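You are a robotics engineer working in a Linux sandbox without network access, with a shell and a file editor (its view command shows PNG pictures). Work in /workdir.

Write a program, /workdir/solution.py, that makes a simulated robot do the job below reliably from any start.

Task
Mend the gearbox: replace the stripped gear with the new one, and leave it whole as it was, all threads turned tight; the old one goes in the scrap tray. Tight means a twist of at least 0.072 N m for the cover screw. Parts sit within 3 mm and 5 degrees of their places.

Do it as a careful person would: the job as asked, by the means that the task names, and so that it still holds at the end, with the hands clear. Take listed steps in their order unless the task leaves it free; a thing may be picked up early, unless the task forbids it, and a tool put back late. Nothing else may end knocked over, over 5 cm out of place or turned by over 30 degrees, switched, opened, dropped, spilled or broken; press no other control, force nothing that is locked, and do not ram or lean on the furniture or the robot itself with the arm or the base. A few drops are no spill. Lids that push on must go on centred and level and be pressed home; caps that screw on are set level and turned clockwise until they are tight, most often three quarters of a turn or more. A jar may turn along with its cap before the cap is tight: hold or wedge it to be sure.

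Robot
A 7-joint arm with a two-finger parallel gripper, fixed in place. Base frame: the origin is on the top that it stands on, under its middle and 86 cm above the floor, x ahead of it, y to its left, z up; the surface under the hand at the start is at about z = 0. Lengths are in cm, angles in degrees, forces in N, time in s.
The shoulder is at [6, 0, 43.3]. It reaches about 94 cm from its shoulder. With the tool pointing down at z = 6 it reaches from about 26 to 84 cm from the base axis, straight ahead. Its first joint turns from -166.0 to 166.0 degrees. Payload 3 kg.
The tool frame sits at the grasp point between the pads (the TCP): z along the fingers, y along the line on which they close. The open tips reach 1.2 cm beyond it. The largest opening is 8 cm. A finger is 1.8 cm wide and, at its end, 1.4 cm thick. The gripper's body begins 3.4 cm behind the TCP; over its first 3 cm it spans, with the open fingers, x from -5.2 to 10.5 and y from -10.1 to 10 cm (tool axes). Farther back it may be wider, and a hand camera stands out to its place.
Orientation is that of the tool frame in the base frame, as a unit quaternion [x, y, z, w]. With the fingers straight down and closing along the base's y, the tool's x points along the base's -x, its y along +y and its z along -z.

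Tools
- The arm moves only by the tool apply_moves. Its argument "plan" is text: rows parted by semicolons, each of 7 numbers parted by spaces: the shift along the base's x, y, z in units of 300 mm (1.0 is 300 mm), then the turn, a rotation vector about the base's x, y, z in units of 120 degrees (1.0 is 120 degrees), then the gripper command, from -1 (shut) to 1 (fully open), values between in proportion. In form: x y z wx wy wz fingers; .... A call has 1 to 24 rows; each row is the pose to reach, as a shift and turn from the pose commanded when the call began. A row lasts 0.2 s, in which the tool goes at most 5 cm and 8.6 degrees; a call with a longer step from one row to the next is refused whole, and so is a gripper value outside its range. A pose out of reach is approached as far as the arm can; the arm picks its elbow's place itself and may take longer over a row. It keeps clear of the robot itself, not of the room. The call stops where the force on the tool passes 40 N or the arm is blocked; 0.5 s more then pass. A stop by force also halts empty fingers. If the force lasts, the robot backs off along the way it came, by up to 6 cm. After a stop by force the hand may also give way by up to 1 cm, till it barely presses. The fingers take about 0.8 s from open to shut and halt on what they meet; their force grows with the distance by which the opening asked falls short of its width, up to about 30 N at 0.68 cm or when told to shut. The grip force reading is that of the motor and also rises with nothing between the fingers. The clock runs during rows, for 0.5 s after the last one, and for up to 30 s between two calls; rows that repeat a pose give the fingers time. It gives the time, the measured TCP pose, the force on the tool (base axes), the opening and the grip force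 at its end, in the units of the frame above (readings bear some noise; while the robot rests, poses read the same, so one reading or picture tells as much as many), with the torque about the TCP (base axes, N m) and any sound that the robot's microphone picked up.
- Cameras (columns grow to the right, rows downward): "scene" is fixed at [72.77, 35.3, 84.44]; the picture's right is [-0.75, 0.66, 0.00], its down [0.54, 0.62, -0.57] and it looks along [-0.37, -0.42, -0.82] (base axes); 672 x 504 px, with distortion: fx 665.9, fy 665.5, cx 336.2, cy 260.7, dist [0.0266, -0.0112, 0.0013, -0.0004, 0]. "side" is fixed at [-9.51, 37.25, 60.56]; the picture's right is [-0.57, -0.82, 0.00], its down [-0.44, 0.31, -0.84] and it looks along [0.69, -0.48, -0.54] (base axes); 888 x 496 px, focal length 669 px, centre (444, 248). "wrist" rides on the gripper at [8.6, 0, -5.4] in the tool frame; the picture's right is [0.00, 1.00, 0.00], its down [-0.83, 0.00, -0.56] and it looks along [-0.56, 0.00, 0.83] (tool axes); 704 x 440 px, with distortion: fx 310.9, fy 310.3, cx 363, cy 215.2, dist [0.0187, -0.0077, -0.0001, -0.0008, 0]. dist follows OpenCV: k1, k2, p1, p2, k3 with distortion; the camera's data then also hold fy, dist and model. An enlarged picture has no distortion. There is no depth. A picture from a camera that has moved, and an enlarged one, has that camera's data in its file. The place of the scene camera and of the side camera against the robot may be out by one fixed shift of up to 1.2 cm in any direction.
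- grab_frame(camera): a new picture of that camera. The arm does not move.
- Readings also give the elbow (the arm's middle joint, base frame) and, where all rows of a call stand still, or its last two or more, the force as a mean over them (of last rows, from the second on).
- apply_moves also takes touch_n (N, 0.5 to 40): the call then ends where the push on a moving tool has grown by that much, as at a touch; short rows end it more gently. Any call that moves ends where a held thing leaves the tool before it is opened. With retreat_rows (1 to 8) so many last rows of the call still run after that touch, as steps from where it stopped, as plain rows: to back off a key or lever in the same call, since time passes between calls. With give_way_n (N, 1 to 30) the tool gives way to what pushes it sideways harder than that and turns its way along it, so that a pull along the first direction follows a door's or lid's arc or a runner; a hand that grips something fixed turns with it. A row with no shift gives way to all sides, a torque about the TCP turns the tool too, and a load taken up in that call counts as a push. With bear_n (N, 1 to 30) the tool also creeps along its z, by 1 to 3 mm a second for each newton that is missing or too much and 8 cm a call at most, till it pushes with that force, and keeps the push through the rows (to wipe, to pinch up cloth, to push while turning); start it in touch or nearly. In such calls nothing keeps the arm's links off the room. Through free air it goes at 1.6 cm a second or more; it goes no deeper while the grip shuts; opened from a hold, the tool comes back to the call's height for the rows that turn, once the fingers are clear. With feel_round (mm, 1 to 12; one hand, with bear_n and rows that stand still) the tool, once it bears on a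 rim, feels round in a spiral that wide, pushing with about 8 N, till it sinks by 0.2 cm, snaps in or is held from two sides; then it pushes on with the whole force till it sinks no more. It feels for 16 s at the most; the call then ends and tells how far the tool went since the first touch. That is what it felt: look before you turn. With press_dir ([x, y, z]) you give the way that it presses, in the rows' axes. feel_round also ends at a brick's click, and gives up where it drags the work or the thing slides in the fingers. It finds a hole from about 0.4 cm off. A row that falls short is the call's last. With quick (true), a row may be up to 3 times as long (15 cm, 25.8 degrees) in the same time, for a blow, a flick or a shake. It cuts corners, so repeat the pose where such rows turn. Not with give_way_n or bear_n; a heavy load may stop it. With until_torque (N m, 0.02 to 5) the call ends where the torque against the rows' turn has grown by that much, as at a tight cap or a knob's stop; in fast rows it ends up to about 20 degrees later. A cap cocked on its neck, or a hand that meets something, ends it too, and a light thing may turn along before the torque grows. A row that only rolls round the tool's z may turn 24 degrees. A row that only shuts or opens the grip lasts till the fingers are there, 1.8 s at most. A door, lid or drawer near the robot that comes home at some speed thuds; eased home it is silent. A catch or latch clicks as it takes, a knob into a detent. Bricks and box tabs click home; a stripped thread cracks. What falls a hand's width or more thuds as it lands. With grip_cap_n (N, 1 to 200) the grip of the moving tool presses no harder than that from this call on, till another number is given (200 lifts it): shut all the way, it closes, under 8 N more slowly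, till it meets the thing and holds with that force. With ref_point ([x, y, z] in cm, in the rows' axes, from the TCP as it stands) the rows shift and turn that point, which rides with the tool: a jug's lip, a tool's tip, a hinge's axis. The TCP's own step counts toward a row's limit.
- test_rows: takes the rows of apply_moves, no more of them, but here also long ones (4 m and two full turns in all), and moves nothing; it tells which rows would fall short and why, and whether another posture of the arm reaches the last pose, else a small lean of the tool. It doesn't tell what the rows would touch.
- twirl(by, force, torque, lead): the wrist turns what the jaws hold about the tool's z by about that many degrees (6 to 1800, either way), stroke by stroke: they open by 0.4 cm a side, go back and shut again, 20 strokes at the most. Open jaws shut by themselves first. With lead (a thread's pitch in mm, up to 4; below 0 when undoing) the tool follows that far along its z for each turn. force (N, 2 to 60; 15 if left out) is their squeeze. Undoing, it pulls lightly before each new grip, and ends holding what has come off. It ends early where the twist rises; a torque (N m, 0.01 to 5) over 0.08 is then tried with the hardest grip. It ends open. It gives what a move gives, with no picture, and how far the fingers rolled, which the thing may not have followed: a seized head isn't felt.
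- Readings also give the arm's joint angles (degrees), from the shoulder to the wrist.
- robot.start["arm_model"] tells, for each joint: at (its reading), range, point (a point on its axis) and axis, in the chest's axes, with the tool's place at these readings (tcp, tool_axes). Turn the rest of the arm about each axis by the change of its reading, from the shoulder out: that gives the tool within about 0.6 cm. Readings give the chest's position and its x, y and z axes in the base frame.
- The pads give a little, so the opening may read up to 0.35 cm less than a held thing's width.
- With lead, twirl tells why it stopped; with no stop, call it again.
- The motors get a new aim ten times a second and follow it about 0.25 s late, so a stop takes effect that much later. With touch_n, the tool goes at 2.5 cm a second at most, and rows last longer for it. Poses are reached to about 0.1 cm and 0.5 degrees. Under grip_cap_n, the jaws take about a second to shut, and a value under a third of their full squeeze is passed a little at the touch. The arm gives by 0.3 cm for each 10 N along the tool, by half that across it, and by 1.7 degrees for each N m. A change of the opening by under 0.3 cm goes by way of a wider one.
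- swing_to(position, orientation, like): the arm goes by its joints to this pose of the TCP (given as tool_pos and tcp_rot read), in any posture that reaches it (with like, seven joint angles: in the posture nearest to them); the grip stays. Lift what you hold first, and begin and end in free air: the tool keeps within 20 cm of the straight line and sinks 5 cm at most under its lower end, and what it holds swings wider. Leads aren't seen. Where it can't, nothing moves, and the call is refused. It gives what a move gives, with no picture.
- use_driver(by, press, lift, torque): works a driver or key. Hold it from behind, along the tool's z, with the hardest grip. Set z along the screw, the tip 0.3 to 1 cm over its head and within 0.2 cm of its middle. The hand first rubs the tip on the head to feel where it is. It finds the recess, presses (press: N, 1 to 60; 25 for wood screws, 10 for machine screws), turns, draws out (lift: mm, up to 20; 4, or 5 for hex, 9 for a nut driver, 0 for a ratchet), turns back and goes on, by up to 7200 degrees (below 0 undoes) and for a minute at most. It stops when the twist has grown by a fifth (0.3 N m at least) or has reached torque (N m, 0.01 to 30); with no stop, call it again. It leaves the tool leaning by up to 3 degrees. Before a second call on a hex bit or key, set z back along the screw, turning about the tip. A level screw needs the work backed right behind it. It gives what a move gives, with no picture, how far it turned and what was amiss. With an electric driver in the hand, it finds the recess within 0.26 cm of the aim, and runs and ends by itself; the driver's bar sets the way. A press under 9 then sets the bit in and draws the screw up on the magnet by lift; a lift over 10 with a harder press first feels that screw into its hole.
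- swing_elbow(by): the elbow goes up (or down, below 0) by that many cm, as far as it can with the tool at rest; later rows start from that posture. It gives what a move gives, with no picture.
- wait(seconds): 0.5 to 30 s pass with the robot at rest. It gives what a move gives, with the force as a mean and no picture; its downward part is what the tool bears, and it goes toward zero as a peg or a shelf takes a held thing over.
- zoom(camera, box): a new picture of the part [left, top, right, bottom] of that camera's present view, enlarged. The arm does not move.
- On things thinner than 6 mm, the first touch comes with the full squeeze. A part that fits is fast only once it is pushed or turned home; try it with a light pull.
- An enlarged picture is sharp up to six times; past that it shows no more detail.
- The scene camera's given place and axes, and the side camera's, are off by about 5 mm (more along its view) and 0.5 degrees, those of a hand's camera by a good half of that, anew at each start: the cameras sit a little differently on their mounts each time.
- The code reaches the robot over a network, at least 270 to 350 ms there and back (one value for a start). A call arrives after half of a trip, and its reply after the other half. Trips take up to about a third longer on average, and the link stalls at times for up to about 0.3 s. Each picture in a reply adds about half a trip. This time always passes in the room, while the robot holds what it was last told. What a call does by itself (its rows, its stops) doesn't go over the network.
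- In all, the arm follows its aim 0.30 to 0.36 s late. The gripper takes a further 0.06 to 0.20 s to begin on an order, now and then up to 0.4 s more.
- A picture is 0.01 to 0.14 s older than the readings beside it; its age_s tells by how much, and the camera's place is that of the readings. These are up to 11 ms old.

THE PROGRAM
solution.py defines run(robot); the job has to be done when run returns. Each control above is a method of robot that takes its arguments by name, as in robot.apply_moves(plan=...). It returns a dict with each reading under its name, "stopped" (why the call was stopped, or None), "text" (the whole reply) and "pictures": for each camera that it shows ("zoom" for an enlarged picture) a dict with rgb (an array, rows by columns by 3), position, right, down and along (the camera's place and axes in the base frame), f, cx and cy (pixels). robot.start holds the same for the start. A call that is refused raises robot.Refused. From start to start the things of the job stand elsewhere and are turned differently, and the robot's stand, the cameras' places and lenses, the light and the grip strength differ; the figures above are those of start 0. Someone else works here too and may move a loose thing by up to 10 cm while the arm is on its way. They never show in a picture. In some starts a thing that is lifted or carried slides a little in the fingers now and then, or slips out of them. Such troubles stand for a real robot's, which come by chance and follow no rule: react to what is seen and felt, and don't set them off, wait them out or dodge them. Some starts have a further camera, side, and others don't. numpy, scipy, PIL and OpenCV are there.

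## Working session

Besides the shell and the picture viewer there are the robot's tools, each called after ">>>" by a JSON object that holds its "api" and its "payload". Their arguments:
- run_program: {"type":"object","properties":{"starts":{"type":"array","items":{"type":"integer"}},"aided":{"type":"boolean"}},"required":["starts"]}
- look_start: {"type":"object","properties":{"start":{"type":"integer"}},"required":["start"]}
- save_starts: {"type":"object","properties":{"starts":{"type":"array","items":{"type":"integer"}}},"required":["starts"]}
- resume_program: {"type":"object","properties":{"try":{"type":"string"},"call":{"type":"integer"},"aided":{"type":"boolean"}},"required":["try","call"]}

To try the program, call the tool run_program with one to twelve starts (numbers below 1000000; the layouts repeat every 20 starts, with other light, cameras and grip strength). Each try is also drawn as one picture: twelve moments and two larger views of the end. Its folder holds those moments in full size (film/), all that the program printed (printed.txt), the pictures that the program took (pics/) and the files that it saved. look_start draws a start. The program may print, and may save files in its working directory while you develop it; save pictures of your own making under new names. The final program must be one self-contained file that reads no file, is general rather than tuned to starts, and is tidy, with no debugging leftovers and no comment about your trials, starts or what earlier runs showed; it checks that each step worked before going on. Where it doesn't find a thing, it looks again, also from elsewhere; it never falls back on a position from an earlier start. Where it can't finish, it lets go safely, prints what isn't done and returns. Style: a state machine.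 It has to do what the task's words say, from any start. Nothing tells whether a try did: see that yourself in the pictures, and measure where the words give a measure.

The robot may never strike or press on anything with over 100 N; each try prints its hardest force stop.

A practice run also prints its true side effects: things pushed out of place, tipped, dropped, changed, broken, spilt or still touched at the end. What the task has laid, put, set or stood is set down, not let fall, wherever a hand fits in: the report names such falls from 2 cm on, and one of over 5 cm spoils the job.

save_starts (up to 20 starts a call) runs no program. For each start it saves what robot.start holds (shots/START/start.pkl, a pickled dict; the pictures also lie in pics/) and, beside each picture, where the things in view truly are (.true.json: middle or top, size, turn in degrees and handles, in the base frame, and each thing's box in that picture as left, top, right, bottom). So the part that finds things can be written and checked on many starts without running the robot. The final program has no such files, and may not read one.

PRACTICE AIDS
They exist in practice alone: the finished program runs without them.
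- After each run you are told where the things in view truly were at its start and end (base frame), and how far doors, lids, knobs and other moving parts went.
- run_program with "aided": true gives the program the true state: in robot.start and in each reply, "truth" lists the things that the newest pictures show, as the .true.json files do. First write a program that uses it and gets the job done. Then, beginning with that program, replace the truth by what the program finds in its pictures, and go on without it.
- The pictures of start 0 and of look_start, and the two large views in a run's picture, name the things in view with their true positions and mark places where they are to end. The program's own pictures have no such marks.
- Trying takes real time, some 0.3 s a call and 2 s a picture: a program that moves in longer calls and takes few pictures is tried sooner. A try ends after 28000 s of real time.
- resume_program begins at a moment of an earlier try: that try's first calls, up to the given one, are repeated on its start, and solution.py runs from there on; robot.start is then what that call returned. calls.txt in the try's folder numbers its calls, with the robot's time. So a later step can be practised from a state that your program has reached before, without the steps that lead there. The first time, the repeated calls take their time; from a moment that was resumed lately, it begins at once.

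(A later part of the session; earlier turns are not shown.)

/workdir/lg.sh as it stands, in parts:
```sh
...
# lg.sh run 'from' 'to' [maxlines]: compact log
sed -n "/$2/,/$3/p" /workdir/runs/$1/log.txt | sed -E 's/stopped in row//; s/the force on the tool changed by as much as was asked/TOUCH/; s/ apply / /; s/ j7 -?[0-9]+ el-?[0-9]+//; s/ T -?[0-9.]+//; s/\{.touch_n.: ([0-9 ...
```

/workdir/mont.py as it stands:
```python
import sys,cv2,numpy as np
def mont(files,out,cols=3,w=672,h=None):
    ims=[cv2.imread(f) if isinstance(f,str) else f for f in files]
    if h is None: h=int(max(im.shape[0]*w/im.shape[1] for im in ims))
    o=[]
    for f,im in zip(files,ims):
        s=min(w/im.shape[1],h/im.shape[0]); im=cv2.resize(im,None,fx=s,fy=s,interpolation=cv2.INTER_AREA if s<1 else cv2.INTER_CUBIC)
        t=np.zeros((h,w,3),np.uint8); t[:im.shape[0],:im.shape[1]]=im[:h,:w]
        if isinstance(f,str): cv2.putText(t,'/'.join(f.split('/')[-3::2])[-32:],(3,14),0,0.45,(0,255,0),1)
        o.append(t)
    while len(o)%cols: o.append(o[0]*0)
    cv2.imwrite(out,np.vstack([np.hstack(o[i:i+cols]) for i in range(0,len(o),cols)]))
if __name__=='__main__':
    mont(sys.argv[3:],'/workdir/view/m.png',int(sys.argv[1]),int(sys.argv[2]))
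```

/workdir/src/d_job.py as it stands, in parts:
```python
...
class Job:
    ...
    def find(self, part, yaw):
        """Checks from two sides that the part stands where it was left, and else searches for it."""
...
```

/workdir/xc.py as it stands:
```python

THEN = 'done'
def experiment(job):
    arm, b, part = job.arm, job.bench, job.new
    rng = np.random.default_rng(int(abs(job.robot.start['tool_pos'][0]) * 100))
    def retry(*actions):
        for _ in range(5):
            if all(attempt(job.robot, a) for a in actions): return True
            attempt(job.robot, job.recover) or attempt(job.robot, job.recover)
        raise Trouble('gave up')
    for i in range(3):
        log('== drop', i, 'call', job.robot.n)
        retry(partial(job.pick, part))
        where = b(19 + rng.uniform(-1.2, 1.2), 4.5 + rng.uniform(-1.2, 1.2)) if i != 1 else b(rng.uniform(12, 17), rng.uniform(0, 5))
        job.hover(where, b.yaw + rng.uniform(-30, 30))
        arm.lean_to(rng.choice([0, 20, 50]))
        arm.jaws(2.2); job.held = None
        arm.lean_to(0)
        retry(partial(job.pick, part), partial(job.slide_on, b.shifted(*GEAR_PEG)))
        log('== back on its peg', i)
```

>>> {"api": "run_program", "payload": {"starts": [1005,1007,1018,435,1003,1012], "aided": true}}

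```text
start 1005: the program ran to its end; ended at 524 s after 215 calls; force stops 0; side effects: none; picture: runs/037_start1005/film.png
truly, at the start (base frame, cm): black gear middle [38.7, -4.9, 6.4], turned 180.0 degrees; new gear middle [54.9, -0.4, 1.5], turned 180.0 degrees; brass output gear middle [32.8, -4.9, 8.4], turned 180.0 degrees; gearbox cover middle [35.9, -4.9, 8.9], turned 180.0 degrees; cover screw middle [43.2, -4.9, 8.2], turned 180.0 degrees; cover screw middle [28.6, -4.9, 8.2], turned 180.0 degrees; stripped gear middle [35.9, -4.9, 6.7], turned 180.0 degrees; scrap tray top [23.4, -13.8, 0.4], turned 160.0 degrees; cross screwdriver middle [23.1, 2.6, 1.5], turned -147.0 degrees
truly, at the end (base frame, cm): black gear middle [38.7, -4.9, 6.4], turned 180.0 degrees; new gear middle [48.8, -1.8, 1.1], turned -170.0 degrees; brass output gear middle [32.8, -4.9, 8.4], turned 180.0 degrees; gearbox cover middle [35.9, -4.9, 8.9], turned 180.0 degrees; cover screw middle [43.2, -4.9, 8.2], turned 180.0 degrees; cover screw middle [28.6, -4.9, 8.2], turned 180.0 degrees; stripped gear middle [35.9, -4.9, 6.7], turned 180.0 degrees; scrap tray top [23.4, -13.8, 0.4], turned 160.0 degrees; cross screwdriver middle [23.1, 2.6, 1.5], turned -147.0 degrees; leaflet middle [37.1, -34.9, 13.3], turned 177.0 degrees; scrap tray middle [23.4, -13.8, 1.3], turned 160.0 degrees
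Trouble: something is in the way.
Trouble: something is in the way.
Trouble: something is in the way.
Trouble: the fingers missed the new gear.
Trouble: something is in the way.
Trouble: gave up.
The gearbox is mended.

start 1007: the program ran to its end; ended at 89 s after 42 calls; force stops 0; side effects: none; picture: runs/037_start1007/film.png
truly, at the start (base frame, cm): black gear middle [4.9, 58.7, 6.4], turned -90.0 degrees; new gear middle [0.4, 74.9, 1.5], turned -90.0 degrees; brass output gear middle [4.9, 52.8, 8.4], turned -90.0 degrees; gearbox cover middle [4.9, 55.9, 8.9], turned -90.0 degrees; cover screw middle [4.9, 63.2, 8.2], turned -90.0 degrees; cover screw middle [4.9, 48.6, 8.2], turned -90.0 degrees; stripped gear middle [4.9, 55.9, 6.7], turned -90.0 degrees; scrap tray top [8.0, 32.1, 0.4], turned -90.0 degrees; black tool tray middle [32.5, 11.6, 3.0], turned -90.0 degrees; orange desoldering pump middle [33.5, 6.6, 1.5], turned -82.0 degrees; leaflet middle [28.7, 51.9, 13.3], turned -92.0 degrees; scrap tray middle [8.0, 32.1, 1.3], turned -90.0 degrees
truly, at the end (base frame, cm): black gear middle [4.9, 58.7, 6.4], turned -90.0 degrees; new gear middle [-8.0, 69.0, 1.1], turned -91.0 degrees; brass output gear middle [4.9, 52.8, 8.4], turned -90.0 degrees; gearbox cover middle [4.9, 55.9, 8.9], turned -90.0 degrees; cover screw middle [4.9, 63.2, 8.2], turned -90.0 degrees; cover screw middle [4.9, 48.6, 8.2], turned -90.0 degrees; stripped gear middle [4.9, 55.9, 6.7], turned -90.0 degrees; scrap tray top [8.0, 32.1, 0.4], turned -90.0 degrees; leaflet middle [28.7, 51.9, 13.3], turned -92.0 degrees; cross screwdriver middle [-6.9, 34.7, 1.5], turned -113.0 degrees; scrap tray middle [8.0, 32.1, 1.3], turned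 -90.0 degrees
Trouble: a lean of the hand was stopped (out of reach).
The gearbox is mended.

start 1018: the program ran to its end; ended at 16 s after 18 calls; force stops 0; side effects: none; picture: runs/037_start1018/film.png
truly, at the start (base frame, cm): black gear middle [4.9, 58.7, 6.4], turned -90.0 degrees; new gear middle [0.4, 74.9, 1.5], turned -90.0 degrees; brass output gear middle [4.9, 52.8, 8.4], turned -90.0 degrees; gearbox cover middle [4.9, 55.9, 8.9], turned -90.0 degrees; cover screw middle [4.9, 63.2, 8.2], turned -90.0 degrees; cover screw middle [4.9, 48.6, 8.2], turned -90.0 degrees; stripped gear middle [4.9, 55.9, 6.7], turned -90.0 degrees; scrap tray top [10.4, 36.7, 0.4], turned -76.0 degrees
truly, at the end (base frame, cm): black gear middle [4.9, 58.7, 6.4], turned -90.0 degrees; new gear middle [0.4, 74.9, 1.5], turned -90.0 degrees; brass output gear middle [4.9, 52.8, 8.4], turned -90.0 degrees; gearbox cover middle [4.9, 55.9, 8.9], turned -90.0 degrees; cover screw middle [4.9, 63.2, 8.2], turned -90.0 degrees; cover screw middle [4.9, 48.6, 8.2], turned -90.0 degrees; stripped gear middle [4.9, 55.9, 6.7], turned -90.0 degrees; scrap tray top [10.4, 36.7, 0.4], turned -76.0 degrees
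Trouble: it found no way there; nothing moved.
Trouble: it found no way there; nothing moved.
Trouble: it found no way there; nothing moved.
Trouble: row 1 steps farther than a row can; nothing moved.
Trouble: row 1 steps farther than a row can; nothing moved.
Trouble: it found no way there; nothing moved.
Trouble: row 1 steps farther than a row can; nothing moved.
Trouble: row 1 steps farther than a row can; nothing moved.
Trouble: it found no way there; nothing moved.
Trouble: row 1 steps farther than a row can; nothing moved.
Trouble: row 1 steps farther than a row can; nothing moved.
Trouble: it found no way there; nothing moved.
Trouble: row 1 steps farther than a row can; nothing moved.
Trouble: row 1 steps farther than a row can; nothing moved.
Trouble: row 1 steps farther than a row can; nothing moved.
Not done: look around, undo the far screw, undo the near screw, lift the cover, lay the cover aside, lift the brass gear, park the brass gear, lift the stripped gear, scrap the stripped gear, fetch the new gear, fit the new gear, fetch the brass gear, fit the brass gear, fetch the cover, fit the cover, tighten the far screw, tighten the near screw.

start 435: the program ran to its end; ended at 17 s after 18 calls; force stops 0; side effects: none; picture: runs/037_start435/film.png
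truly, at the start (base frame, cm): black gear middle [4.9, 58.7, 6.4], turned -90.0 degrees; new gear middle [0.4, 74.9, 1.5], turned -90.0 degrees; brass output gear middle [4.9, 52.8, 8.4], turned -90.0 degrees; gearbox cover middle [4.9, 55.9, 8.9], turned -90.0 degrees; cover screw middle [4.9, 63.2, 8.2], turned -90.0 degrees; cover screw middle [4.9, 48.6, 8.2], turned -90.0 degrees; stripped gear middle [4.9, 55.9, 6.7], turned -90.0 degrees; scrap tray top [11.3, 34.5, 0.4], turned -100.0 degrees; cross screwdriver middle [-2.3, 28.1, 1.5], turned -89.0 degrees
truly, at the end (base frame, cm): black gear middle [4.9, 58.7, 6.4], turned -90.0 degrees; new gear middle [0.4, 74.9, 1.5], turned -90.0 degrees; brass output gear middle [4.9, 52.8, 8.4], turned -90.0 degrees; gearbox cover middle [4.9, 55.9, 8.9], turned -90.0 degrees; cover screw middle [4.9, 63.2, 8.2], turned -90.0 degrees; cover screw middle [4.9, 48.6, 8.2], turned -90.0 degrees; stripped gear middle [4.9, 55.9, 6.7], turned -90.0 degrees; scrap tray top [11.3, 34.5, 0.4], turned -100.0 degrees
Trouble: it found no way there; nothing moved.
Trouble: it found no way there; nothing moved.
Trouble: it found no way there; nothing moved.
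Trouble: row 1 steps farther than a row can; nothing moved.
Trouble: row 1 steps farther than a row can; nothing moved.
Trouble: it found no way there; nothing moved.
Trouble: row 1 steps farther than a row can; nothing moved.
Trouble: row 1 steps farther than a row can; nothing moved.
Trouble: it found no way there; nothing moved.
Trouble: row 1 steps farther than a row can; nothing moved.
Trouble: row 1 steps farther than a row can; nothing moved.
Trouble: it found no way there; nothing moved.
Trouble: row 1 steps farther than a row can; nothing moved.
Trouble: row 1 steps farther than a row can; nothing moved.
Trouble: row 1 steps farther than a row can; nothing moved.
Not done: look around, undo the far screw, undo the near screw, lift the cover, lay the cover aside, lift the brass gear, park the brass gear, lift the stripped gear, scrap the stripped gear, fetch the new gear, fit the new gear, fetch the brass gear, fit the brass gear, fetch the cover, fit the cover, tighten the far screw, tighten the near screw.

start 1003: the program ran to its end; ended at 1271 s after 504 calls; force stops 0; side effects: gb middle on the floor; picture: runs/037_start1003/film.png
truly, at the start (base frame, cm): black gear middle [48.7, -4.9, 6.4], turned 180.0 degrees; new gear middle [64.9, -0.4, 1.5], turned 180.0 degrees; brass output gear middle [42.8, -4.9, 8.4], turned 180.0 degrees; gearbox cover middle [45.9, -4.9, 8.9], turned 180.0 degrees; cover screw middle [53.2, -4.9, 8.2], turned 180.0 degrees; cover screw middle [38.6, -4.9, 8.2], turned 180.0 degrees; stripped gear middle [45.9, -4.9, 6.7], turned 180.0 degrees; scrap tray top [26.0, -7.8, 0.4], turned -180.0 degrees; leaflet middle [56.2, -30.4, 13.3], turned 177.0 degrees; scrap tray middle [26.0, -7.8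, 1.3], turned -180.0 degrees
truly, at the end (base frame, cm): black gear middle [48.7, -4.9, 6.4], turned 180.0 degrees; new gear middle [55.1, 26.6, -84.9], turned -65.0 degrees; brass output gear middle [42.8, -4.9, 8.4], turned 180.0 degrees; gearbox cover middle [45.9, -4.9, 8.9], turned 180.0 degrees; cover screw middle [53.2, -4.9, 8.2], turned 180.0 degrees; cover screw middle [38.6, -4.9, 8.2], turned 180.0 degrees; stripped gear middle [45.9, -4.9, 6.7], turned 180.0 degrees; scrap tray top [26.0, -7.8, 0.4], turned -180.0 degrees; leaflet middle [56.2, -30.4, 13.3], turned 177.0 degrees; scrap tray middle [26.0, -7.8, 1.3], turned -180.0 degrees; cross screwdriver middle [22.9, 2.7, 1.5], turned 170.0 degrees
Trouble: the fingers missed the new gear.
Trouble: the new gear was not found.
Trouble: the new gear was not found.
Trouble: the new gear was not found.
Trouble: the new gear was not found.
Trouble: gave up.
The gearbox is mended.

start 1012: the program ran to its end; ended at 95 s after 46 calls; force stops 0; side effects: none; picture: runs/037_start1012/film.png
truly, at the start (base frame, cm): black gear middle [58.7, -4.9, 6.4], turned 180.0 degrees; new gear middle [74.9, -0.4, 1.5], turned 180.0 degrees; brass output gear middle [52.8, -4.9, 8.4], turned 180.0 degrees; gearbox cover middle [55.9, -4.9, 8.9], turned 180.0 degrees; cover screw middle [63.2, -4.9, 8.2], turned 180.0 degrees; cover screw middle [48.6, -4.9, 8.2], turned 180.0 degrees; stripped gear middle [55.9, -4.9, 6.7], turned 180.0 degrees; scrap tray top [39.3, -10.6, 0.4], turned -2.0 degrees; cross screwdriver middle [34.2, 9.2, 1.5], turned 171.0 degrees
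truly, at the end (base frame, cm): black gear middle [58.7, -4.9, 6.4], turned 180.0 degrees; new gear middle [68.9, 8.1, 1.1], turned 178.0 degrees; brass output gear middle [52.8, -4.9, 8.4], turned 180.0 degrees; gearbox cover middle [55.9, -4.9, 8.9], turned 180.0 degrees; cover screw middle [63.2, -4.9, 8.2], turned 180.0 degrees; cover screw middle [48.6, -4.9, 8.2], turned 180.0 degrees; stripped gear middle [55.9, -4.9, 6.7], turned 180.0 degrees; scrap tray top [39.3, -10.6, 0.4], turned -2.0 degrees; leaflet middle [62.9, -28.8, 13.3], turned 177.0 degrees; scrap tray middle [39.3, -10.6, 1.3], turned -2.0 degrees; cross screwdriver middle [34.2, 9.2, 1.5], turned 171.0 degrees
Trouble: a lean of the hand was stopped (out of reach).
The gearbox is mended.
```

```bash
cd /workdir; for k in 1018 435; do grep -v truth runs/037_start$k/log.txt | cut -c1-200 | head -7; head -5 runs/037_start$k/calls.txt; done; for k in 1007 1012; do grep -B3 -A1 "!! Trouble" runs/037_start$k/log.txt | grep -v truth| cut -c1-260; done; head -12 runs/037_start1005/log.txt | grep -v truth | cut -c1-150
```

```text
== find the gearbox call 0
!! Trouble: it found no way there; nothing moved.
  1 7.1 apply  [-30.18  47.14  38.3 ] y0 j7 98 el44 F [-0.2, -0.1, -0.6] T -0.02 w 8.01 0.10  
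== look around call 1
!! Trouble: it found no way there; nothing moved.
  2 8.8 apply  [-30.18  47.14  38.3 ] y0 j7 98 el44 F [0.5, 0.1, -0.5] T 0.01 w 8.01 0.00  
== look around call 2
1 7.1 s apply_moves
2 8.8 s apply_moves
3 11.3 s swing_to
== find the gearbox call 0
!! Trouble: it found no way there; nothing moved.
  1 7.3 apply  [-25.02  50.08  30.42] y0 j7 88 el48 F [0.4, 0.5, 0.0] T 0.02 w 8.01 0.00  
== look around call 1
!! Trouble: it found no way there; nothing moved.
  2 8.9 apply  [-25.01  50.08  30.41] y0 j7 88 el48 F [0.0, -0.1, 0.2] T 0.02 w 8.01 0.00  
== look around call 2
1 7.3 s apply_moves
2 8.9 s apply_moves
3 11.7 s swing_to
  28 60.6 apply  [18.2   3.72 14.49] y8 j7 -8 el25 F [-1.2, 0.2, 0.1] T 0.02 w 0.89 35.20  {'out of reach, approached as far as the arm can': 'row 1 (row 1: the arm is stretched; short by 0.1 cm and 6.0 degrees)'}
!! Trouble: a lean of the hand was stopped (out of reach).
  29 61.8 apply  [18.02  3.7  14.49] y8 j7 -8 el-153 F [0.4, -0.4, 1.0] T 0.01 w 0.89 35.10  
  31 64.9 apply  [18.36  5.37 14.48] y-5 j7 -2 el28 F [0.0, -0.5, 0.1] T 0.02 w 0.89 21.10  {'out of reach, approached as far as the arm can': 'row 1 (row 1: the arm is stretched; short by 0.1 cm and 5.0 degrees)'}
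!! Trouble: a lean of the hand was stopped (out of reach).
  32 66.1 apply  [18.37  5.38 14.47] y-5 j7 -4 el29 F [0.1, -0.2, -0.1] T -0.01 w 0.89 20.80  
== find the gearbox call 0
  1 6.8 swing  [46.43  2.03 36.89] y-4 j7 6 el0 F [-0.6, -0.6, 0.1] T 0.01 w 7.97 0.10  
  2 8.2 swing  [46.13 -4.87 36.75] y-7 j7 0 el0 F [0.9, -0.1, -0.3] T 0.00 w 7.97 0.10  
  3 9.8 apply  [46.56 -4.94 31.98] y0 j7 -7 el-0 F [0.4, -0.3, 0.7] T 0.01 w 7.97 0.00  
  4 13.6 swing  [46.44 -4.83 23.99] y-0 j7 -38 el24 F [0.2, -0.1, 0.0] T -0.03 w 7.97 0.10  
  5 17.0 apply  [36.33 -4.99 16.98] y-80 j7 18 el32 F [0.5, 0.2, -0.5] T 0.00 w 7.97 0.10  
  6 zoom {'camera': 'wrist'}
  7 23.1 apply  [36.29 -4.89 16.98] y80 j7 -118 el8 F [-0.4, 0.3, -0.5] T -0.01 w 7.97 0.10  
  8 zoom {'camera': 'wrist'}
  9 27.0 apply  [55.36 -4.92 13.01] y0 j7 -49 el34 F [0.3, 0.5, 0.6] T -0.01 w 7.97 0.10  
  10 zoom {'camera': 'wrist'}
bench Frame(origin=array([35.92, -4.9 ,  0.  ]), yaw=np.float64(-0.12544116061768484), lean=0.0) [-0.3   0.1  -0.1   0.04  0.02  0.06]
```

```bash
cd /workdir && for k in 1005 1003; do echo "#### $k"; grep -E "^(==|!!|spot|seen|hub|find|pose)|truth.*new gear" runs/037_start$k/log.txt | sed -E 's/.*truth.*(new gear [^;]*).*/   T \1/' | awk '/^   T/{t=$0;next} {if(t)print t; t=""; print}' | cut -c1-110 | head -75; done
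```

```text
#### 1005
== find the gearbox call 0
== drop 0 call 10
   T new gear [19.   4.5  1.5] y0 t0
find new gear 0.75 [-0.03 -0.    0.  ] 0.00
pose [19.   4.5  0.4] 10.00 [0.94 9.08]
   T new gear [21.9  9.   1.1] y12 t180
find new gear 0.19 [-0.82 -0.38  0.  ] 0.00
find new gear 0.26 [-0.33  0.35  0.  ] 0.00
hub 0.42
spot [21.91  9.09  1.26] 177.38 25.76 0.63
hub 0.53
spot [21.9   9.1   1.26] 178.94 3.54 0.66
seen [21.88  9.1   1.26] 180 0.66
pose [21.88  9.1   2.37] 90.00 [ 6.28 13.69]
   T new gear [12.9 13.1  1.1] y12 t180
find new gear 0.72 [-0.    0.17  0.  ] 0.00
pose [13.   13.17  0.  ] 0.00 [ 2.86 17.9 ]
   T new gear [19.   4.4  1.5] y13 t180
== back on its peg 0
== drop 1 call 85
find new gear 0.75 [-0.05 -0.02  0.  ] 0.00
pose [19.   4.5  0.4] 10.00 [0.94 9.08]
   T new gear [12.9  3.1  1.1] y10 t180
find new gear 0.16 [-0.84 -0.38  0.  ] 0.00
find new gear 0.26 [-0.33  0.33  0.  ] 0.00
hub 0.45
spot [12.89  3.16  1.21] 178.65 -170.55 0.65
hub 0.53
spot [12.94  3.15  1.24] 178.88 -3.78 0.65
seen [12.91  3.15  1.24] 180 0.65
pose [12.91  3.15  2.35] -150.00 [0.24 6.89]
!! Trouble: something is in the way.
hub 0.45
spot [12.95  3.14  1.22] 178.19 -0.66 0.68
hub 0.54
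spot [12.93  3.15  1.22] 178.67 -12.48 0.66
seen [12.9   3.15  1.22] 180 0.66
pose [12.9   3.15  2.33] -150.00 [0.23 6.87]
!! Trouble: something is in the way.
hub 0.44
spot [12.94  3.15  1.23] 178.63 0.49 0.68
hub 0.55
spot [12.93  3.15  1.23] 179.14 -3.20 0.67
seen [12.91  3.15  1.23] 180 0.67
pose [12.91  3.15  2.34] -150.00 [0.24 6.88]
!! Trouble: something is in the way.
hub 0.45
spot [12.94  3.15  1.21] 178.67 2.56 0.68
hub 0.54
spot [12.92  3.15  1.21] 179.06 -4.46 0.66
seen [12.91  3.15  1.21] 180 0.66
pose [12.91  3.15  2.32] -150.00 [0.23 6.86]
!! Trouble: the fingers missed the new gear.
hub 0.44
spot [12.93  3.13  1.23] 178.40 -20.33 0.67
hub 0.54
spot [12.93  3.16  1.25] 178.89 -19.90 0.66
seen [12.91  3.16  1.25] 180 0.66
pose [12.91  3.16  2.36] -150.00 [0.24 6.9 ]
!! Trouble: something is in the way.
!! Trouble: gave up.
!! The gearbox is mended.
#### 1003
== find the gearbox call 0
== drop 0 call 10
   T new gear [19.   4.6  1.5] y-0 t0
find new gear 0.75 [0. 0. 0.] 0.00
pose [19.   4.5  0.4] 10.00 [0.94 9.08]
   T new gear [23.9 13.9  1.1] y-46 t0
find new gear 0.20 [-0.85 -0.35  0.  ] 0.00
find new gear 0.25 [-0.29  0.33  0.  ] 0.00
hub 0.22
spot [23.92 13.9   1.06] 4.05 -130.51 0.49
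hub 0.43
spot [23.91 13.87  1.23] 179.17 -42.50 0.63
seen [23.89 13.88  1.23] 180 0.63
pose [23.89 13.88  2.34] 90.00 [11.03 18.45]
   T new gear [13.  13.   1.1] y-46 t0
find new gear 0.72 [-0.05 -0.05  0.  ] 0.00
pose [13. 13.  0.] 0.00 [ 2.72 17.73]
   T new gear [19.   4.5  1.5] y-46 t0
== back on its peg 0
== drop 1 call 84
find new gear 0.75 [-0.   -0.02  0.  ] 0.00
pose [19.   4.5  0.4] 10.00 [0.94 9.08]
   T new gear [ 8.6 10.8  1.1] y103 t180
find new gear 0.20 [-0.85 -0.37  0.  ] 0.00
find new gear 0.24 [-0.29  0.33  0.  ] 0.00
hub 0.19
spot [ 8.55 10.77  1.05] 2.85 -21.61 0.44
hub 0.54
spot [ 8.59 10.78  1.26] 179.04 -17.10 0.64
seen [ 8.57 10.78  1.26] 180 0.64
pose [ 8.57 10.78  2.37] -90.00 [ 4.58 20.67]
   T new gear [  9.3  31.6 -84.9] y115 t0
find new gear 0.03 [ 2.28 -1.41  0.  ] 0.00
find new gear 0.02 [ 1.8  -1.87  0.  ] 0.00
hub 0.10
spot [28.57 -4.63  1.2 ] 38.25 -0.19 0.29
hub 0.12
spot [28.16 -5.34  1.46] 28.29 8.21 0.21
seen [28.16 -5.34  1.46] 28.29 0.21
hub 0.15
spot [27.56 -3.29  2.01] 36.31 -0.04 0.31
hub 0.50
spot [28.16 -4.8   1.57] 93.74 -0.05 0.47
seen [28.16 -4.8   1.57] 93.74 0.47
pose [27.05 -4.79  1.65] -105.05 [9.23 2.15]
!! Trouble: the fingers missed the new gear.
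hub 0.18
spot [18.31 -5.38  0.37] 38.33 179.88 0.27
hub 0.21
spot [16.92 -5.18  2.19] 52.34 -5.43 0.32
seen [16.92 -5.18  2.19] 52.34 0.32
hub 0.19
spot [18.55 -5.3   0.77] 39.43 176.51 0.26
hub 0.21
spot [16.93 -5.17  2.18] 52.77 -5.02 0.32
seen [16.93 -5.17  2.18] 52.77 0.32
hub 0.20
spot [27.83 -4.29  1.32] 34.49 -16.95 0.22
hub 0.17
spot [28.02 -5.25  0.24] 61.86 179.89 0.30
seen [28.02 -5.25  0.24] 61.86 0.30
hub 0.19
spot [27.93 -5.31  1.06] 21.85 6.45 0.29
hub -0.03
spot [28.83 -6.38  0.9 ] 39.65 -157.97 0.21
seen [28.83 -6.38  0.9 ] 39.65 0.21
hub 0.07
spot [-3.74  0.04  8.22] 28.51 -178.64 0.25
hub 0.12
spot [-3.74  0.    8.24] 29.27 -179.46 0.27
seen [-3.74  0.    8.24] 29.27 0.27
!! Trouble: the new gear was not found.
hub 0.07
spot [-3.75 -0.02  8.22] 28.28 -178.72 0.26
hub 0.09
```

```bash
cd /workdir
awk '/== drop 1/{f=1} f' runs/037_start1003/log.txt | sed -n '/^seen/,/^find/p' | head -75 | sed -E 's/.*truth.*(new gear [^;]*).*/   T \1/; /truth/d; s/ j7.* F/ F/; s/stopped in row//' | cut -c1-130 | sed -n '1,62p'
```

```text
seen [ 8.57 10.78  1.26] 180 0.64
pose [ 8.57 10.78  2.37] -90.00 [ 4.58 20.67]
  125 269.6 apply  [ 8.59 10.79 14.49] y-76 F [0.5, 0.8, -0.2] T -0.01 w 2.21 0.10  
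  126 271.1 apply  [ 8.59 10.79 14.5 ] y-90 F [1.1, -0.6, 0.4] T -0.03 w 2.21 0.10  
  127 272.5 apply  [ 8.59 10.79 14.5 ] y-90 F [-0.4, -0.1, 0.2] T 0.03 w 2.21 0.10  
  128 273.8 apply  [ 8.58 10.76 14.51] y-90 F [1.0, -0.7, -0.6] T -0.03 w 2.21 0.00  
  129 275.0 apply  [ 8.59 10.76 14.49] y-90 F [-0.2, -0.2, 0.2] T 0.00 w 2.21 0.10  
  130 276.2 apply  [ 8.59 10.82 14.59] y-91 F [-0.5, -0.1, -0.9] T 0.00 w 2.21 0.10  
  131 277.3 apply  [ 8.62 10.78 14.55] y-91 F [0.9, -0.4, 0.1] T 0.00 w 2.21 0.10  
  132 278.5 apply  [ 8.56 10.74 14.51] y-90 F [-0.3, 0.4, 0.1] T 0.02 w 2.21 0.10  
  133 279.7 apply  [ 8.57 10.79 14.56] y-91 F [0.5, -0.4, 0.7] T 0.00 w 2.21 0.20  
  134 280.8 apply  [ 8.66 10.74 14.49] y-91 F [-0.4, 0.2, -0.1] T 0.02 w 2.21 0.10  
  135 286.2 apply {'touch_n': 5} [ 8.62 10.73  4.03] y-91 F [0.6, 0.7, 0.0] T 0.00 w 2.21 0.00  
  136 287.6 apply  [ 8.62 10.73  4.04] y-91 F [-0.4, -0.6, 0.6] T -0.01 w 2.21 0.00  
  137 289.9 apply {'touch_n': 4} [ 8.58 10.75  2.97] y-91 F [-0.1, 0.3, 0.6] T 0.00 w 2.21 0.10  
  138 291.5 apply  [ 8.58 10.75  2.96] y-91 F [-0.1, -0.8, 0.0] T -0.03 w 0.84 35.60  
   T new gear [ 8.5 10.8  1.1] y104 t179
  139 293.2 apply  [ 8.59 10.78  7.96] y-91 F [0.4, 0.1, -0.3] T 0.01 w 0.84 35.90  
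   T new gear [ 8.6 10.9  6.1] y104 t179
  140 294.8 apply  [12.91 12.99  8.02] y-91 F [0.1, -0.1, -1.0] T 0.02 w 0.84 35.70  
   T new gear [12.9 13.1  6.1] y104 t179
  141 296.2 apply  [12.9  12.99  8.02] y-91 F [-0.4, 0.6, 0.3] T 0.01 w 0.84 36.10  
  142 297.4 apply  [12.98 13.04  8.03] y-90 F [-0.7, 0.0, -0.9] T -0.04 w 0.84 36.40  
   T new gear [13.  13.3  6.2] y104 t174
  143 298.5 apply  [13.02 13.05  8.02] y-90 F [0.4, -0.1, 0.2] T -0.01 w 0.84 36.10  
   T new gear [13.  13.5  6.2] y104 t168
  144 299.7 apply  [13.   12.99  7.95] y-90 F [0.4, -0.9, 0.3] T -0.02 w 0.83 36.40  
   T new gear [13.  13.7  6.2] y105 t162
  145 300.9 apply  [13.03 12.99  8.01] y-90 F [0.7, -0.9, 0.8] T 0.01 w 0.83 36.00  
   T new gear [13.  13.8  6.3] y105 t156
  146 302.0 apply  [12.95 13.06  8.  ] y-90 F [-0.8, -0.3, -0.1] T 0.00 w 0.83 36.00  
   T new gear [12.9 14.1  6.4] y106 t150
  147 303.3 apply  [12.95 13.05  7.98] y-90 F [-0.3, -0.8, 1.4] T 0.01 w 0.83 35.20  
   T new gear [12.9 14.2  6.5] y107 t144
  148 304.5 apply  [13.02 12.97  8.02] y-90 F [0.2, 0.6, 0.2] T 0.00 w 0.83 36.50  
   T new gear [13.  14.3  6.7] y109 t138
  149 305.6 apply  [13.03 13.01  8.05] y-90 F [-0.7, -0.3, 0.1] T -0.03 w 0.83 35.70  
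   T new gear [13.  14.5  6.8] y111 t132
  150 306.8 apply  [12.99 13.    8.03] y-90 F [-0.6, -0.8, 0.2] T 0.00 w 0.83 35.90  
   T new gear [13.  14.6  7. ] y114 t126
  151 307.9 apply  [12.98 13.02  8.06] y-90 F [0.0, 0.2, -0.9] T 0.01 w 0.83 36.30  
   T new gear [13.  14.7  7.2] y117 t120
  152 309.1 apply  [12.95 12.97  8.06] y-90 F [-0.5, 0.4, -0.1] T 0.03 w 0.83 36.20  
   T new gear [12.9 14.8  7.3] y122 t114
  153 310.3 apply  [13.04 13.    8.08] y-90 F [-0.2, -0.7, -0.2] T 0.01 w 0.83 36.20  
   T new gear [13.  14.8  7.6] y129 t108
  154 311.4 apply  [12.96 13.02  8.07] y-90 F [-0.1, 0.5, 0.7] T 0.02 w 0.83 36.20  
   T new gear [12.9 14.9  7.7] y141 t102
  155 312.6 apply  [12.96 13.01  8.09] y-90 F [0.5, 0.3, -0.9] T -0.01 w 0.83 35.70  
   T new gear [12.9 14.9  8. ] y159 t96
  156 313.8 apply  [12.98 12.91  8.01] y-90 F [0.6, 0.1, -0.1] T -0.03 w 0.83 36.50  
   T new gear [12.9 14.8  8.1] y179 t90
  157 314.9 apply  [12.98 12.96  8.06] y-90 F [0.5, -0.1, 0.9] T -0.01 w 0.83 35.70  
   T new gear [13.  14.9  8.3] y-159 t84
  158 316.1 apply  [12.99 13.01  8.03] y-90 F [0.0, 0.2, -0.4] T -0.01 w 0.83 36.40  
   T new gear [12.9 14.8  8.5] y-141 t78
  159 318.7 apply {'touch_n': 3} [13.01 12.94  6.45] y-91 F [0.2, 1.0, 0.2] T -0.01 w 0.83 36.00  9: the force on the tool changed
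   T new gear [13.  14.8  6.9] y-142 t78
  160 320.3 apply  [13.02 12.94  6.46] y-90 F [-0.4, 0.0, 0.6] T 0.01 w 2.23 0.00  {'heard': 'thud'}
   T new gear [  9.   32.  -81.1] y113 t19
  161 322.3 apply  [12.97 10.37  7.89] y-90 F [-0.6, -0.7, 0.3] T -0.03 w 2.23 0.00  {'heard': 'thud'}
   T new gear [  9.3  31.6 -84.9] y115 t0
```

```bash
cd /workdir && python3 mont.py 3 560 runs/037_start1018/film/00_0s.png $(ls runs/037_start1018/film/*.png | tail -1) runs/035_start1018/film/$(ls runs/035_start1018/film | tail -1) $(ls runs/037_start1018/pics/000_side.png runs/037_start435/pics/000_side.png runs/034_start1007/pics/000_scene.png 2>/dev/null)
```

```text
(no output)
```

View /workdir/view/m.png

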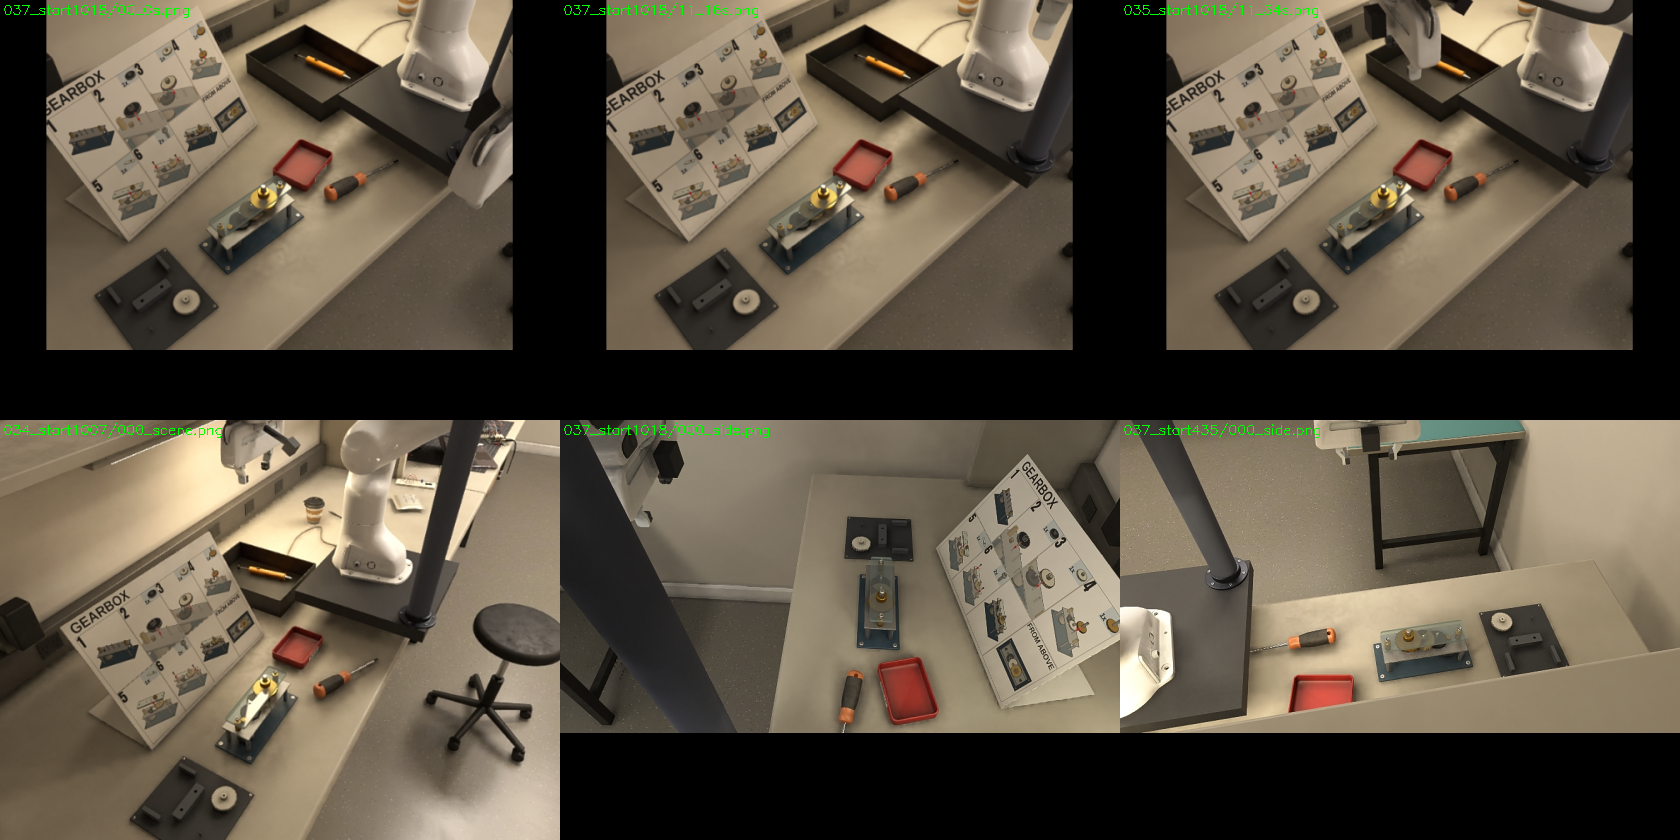

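```bash
cd /workdir && ls && wc -l src/*.py
```

```text
__pycache__
clean.py
clean_v6.py
core.py
dbg.py
e.py
edit.py
geo.py
he005.pkl
kin.py
lay.py
ld.py
lg.sh
lg2.sh
mk.sh
mont.py
pics
runs
shots
slips.py
solution.py
src
src_v1
src_v3
src_v4
src_v5
start0
t1.py
t2.py
tv1.py
tv10.py
tv11.py
tv12.py
tv13.py
tv14.py
tv2.py
tv3.py
tv4.py
tv5.py
tv6.py
tv7.py
tv8.py
tv9.py
view
xa.py
xb.py
xc.py
xlib.py
  126 src/a_head.py
  260 src/b_vision.py
  201 src/c_arm.py
  486 src/d_job.py
   55 src/e_run.py
   76 src/z_dev.py
 1204 total
```

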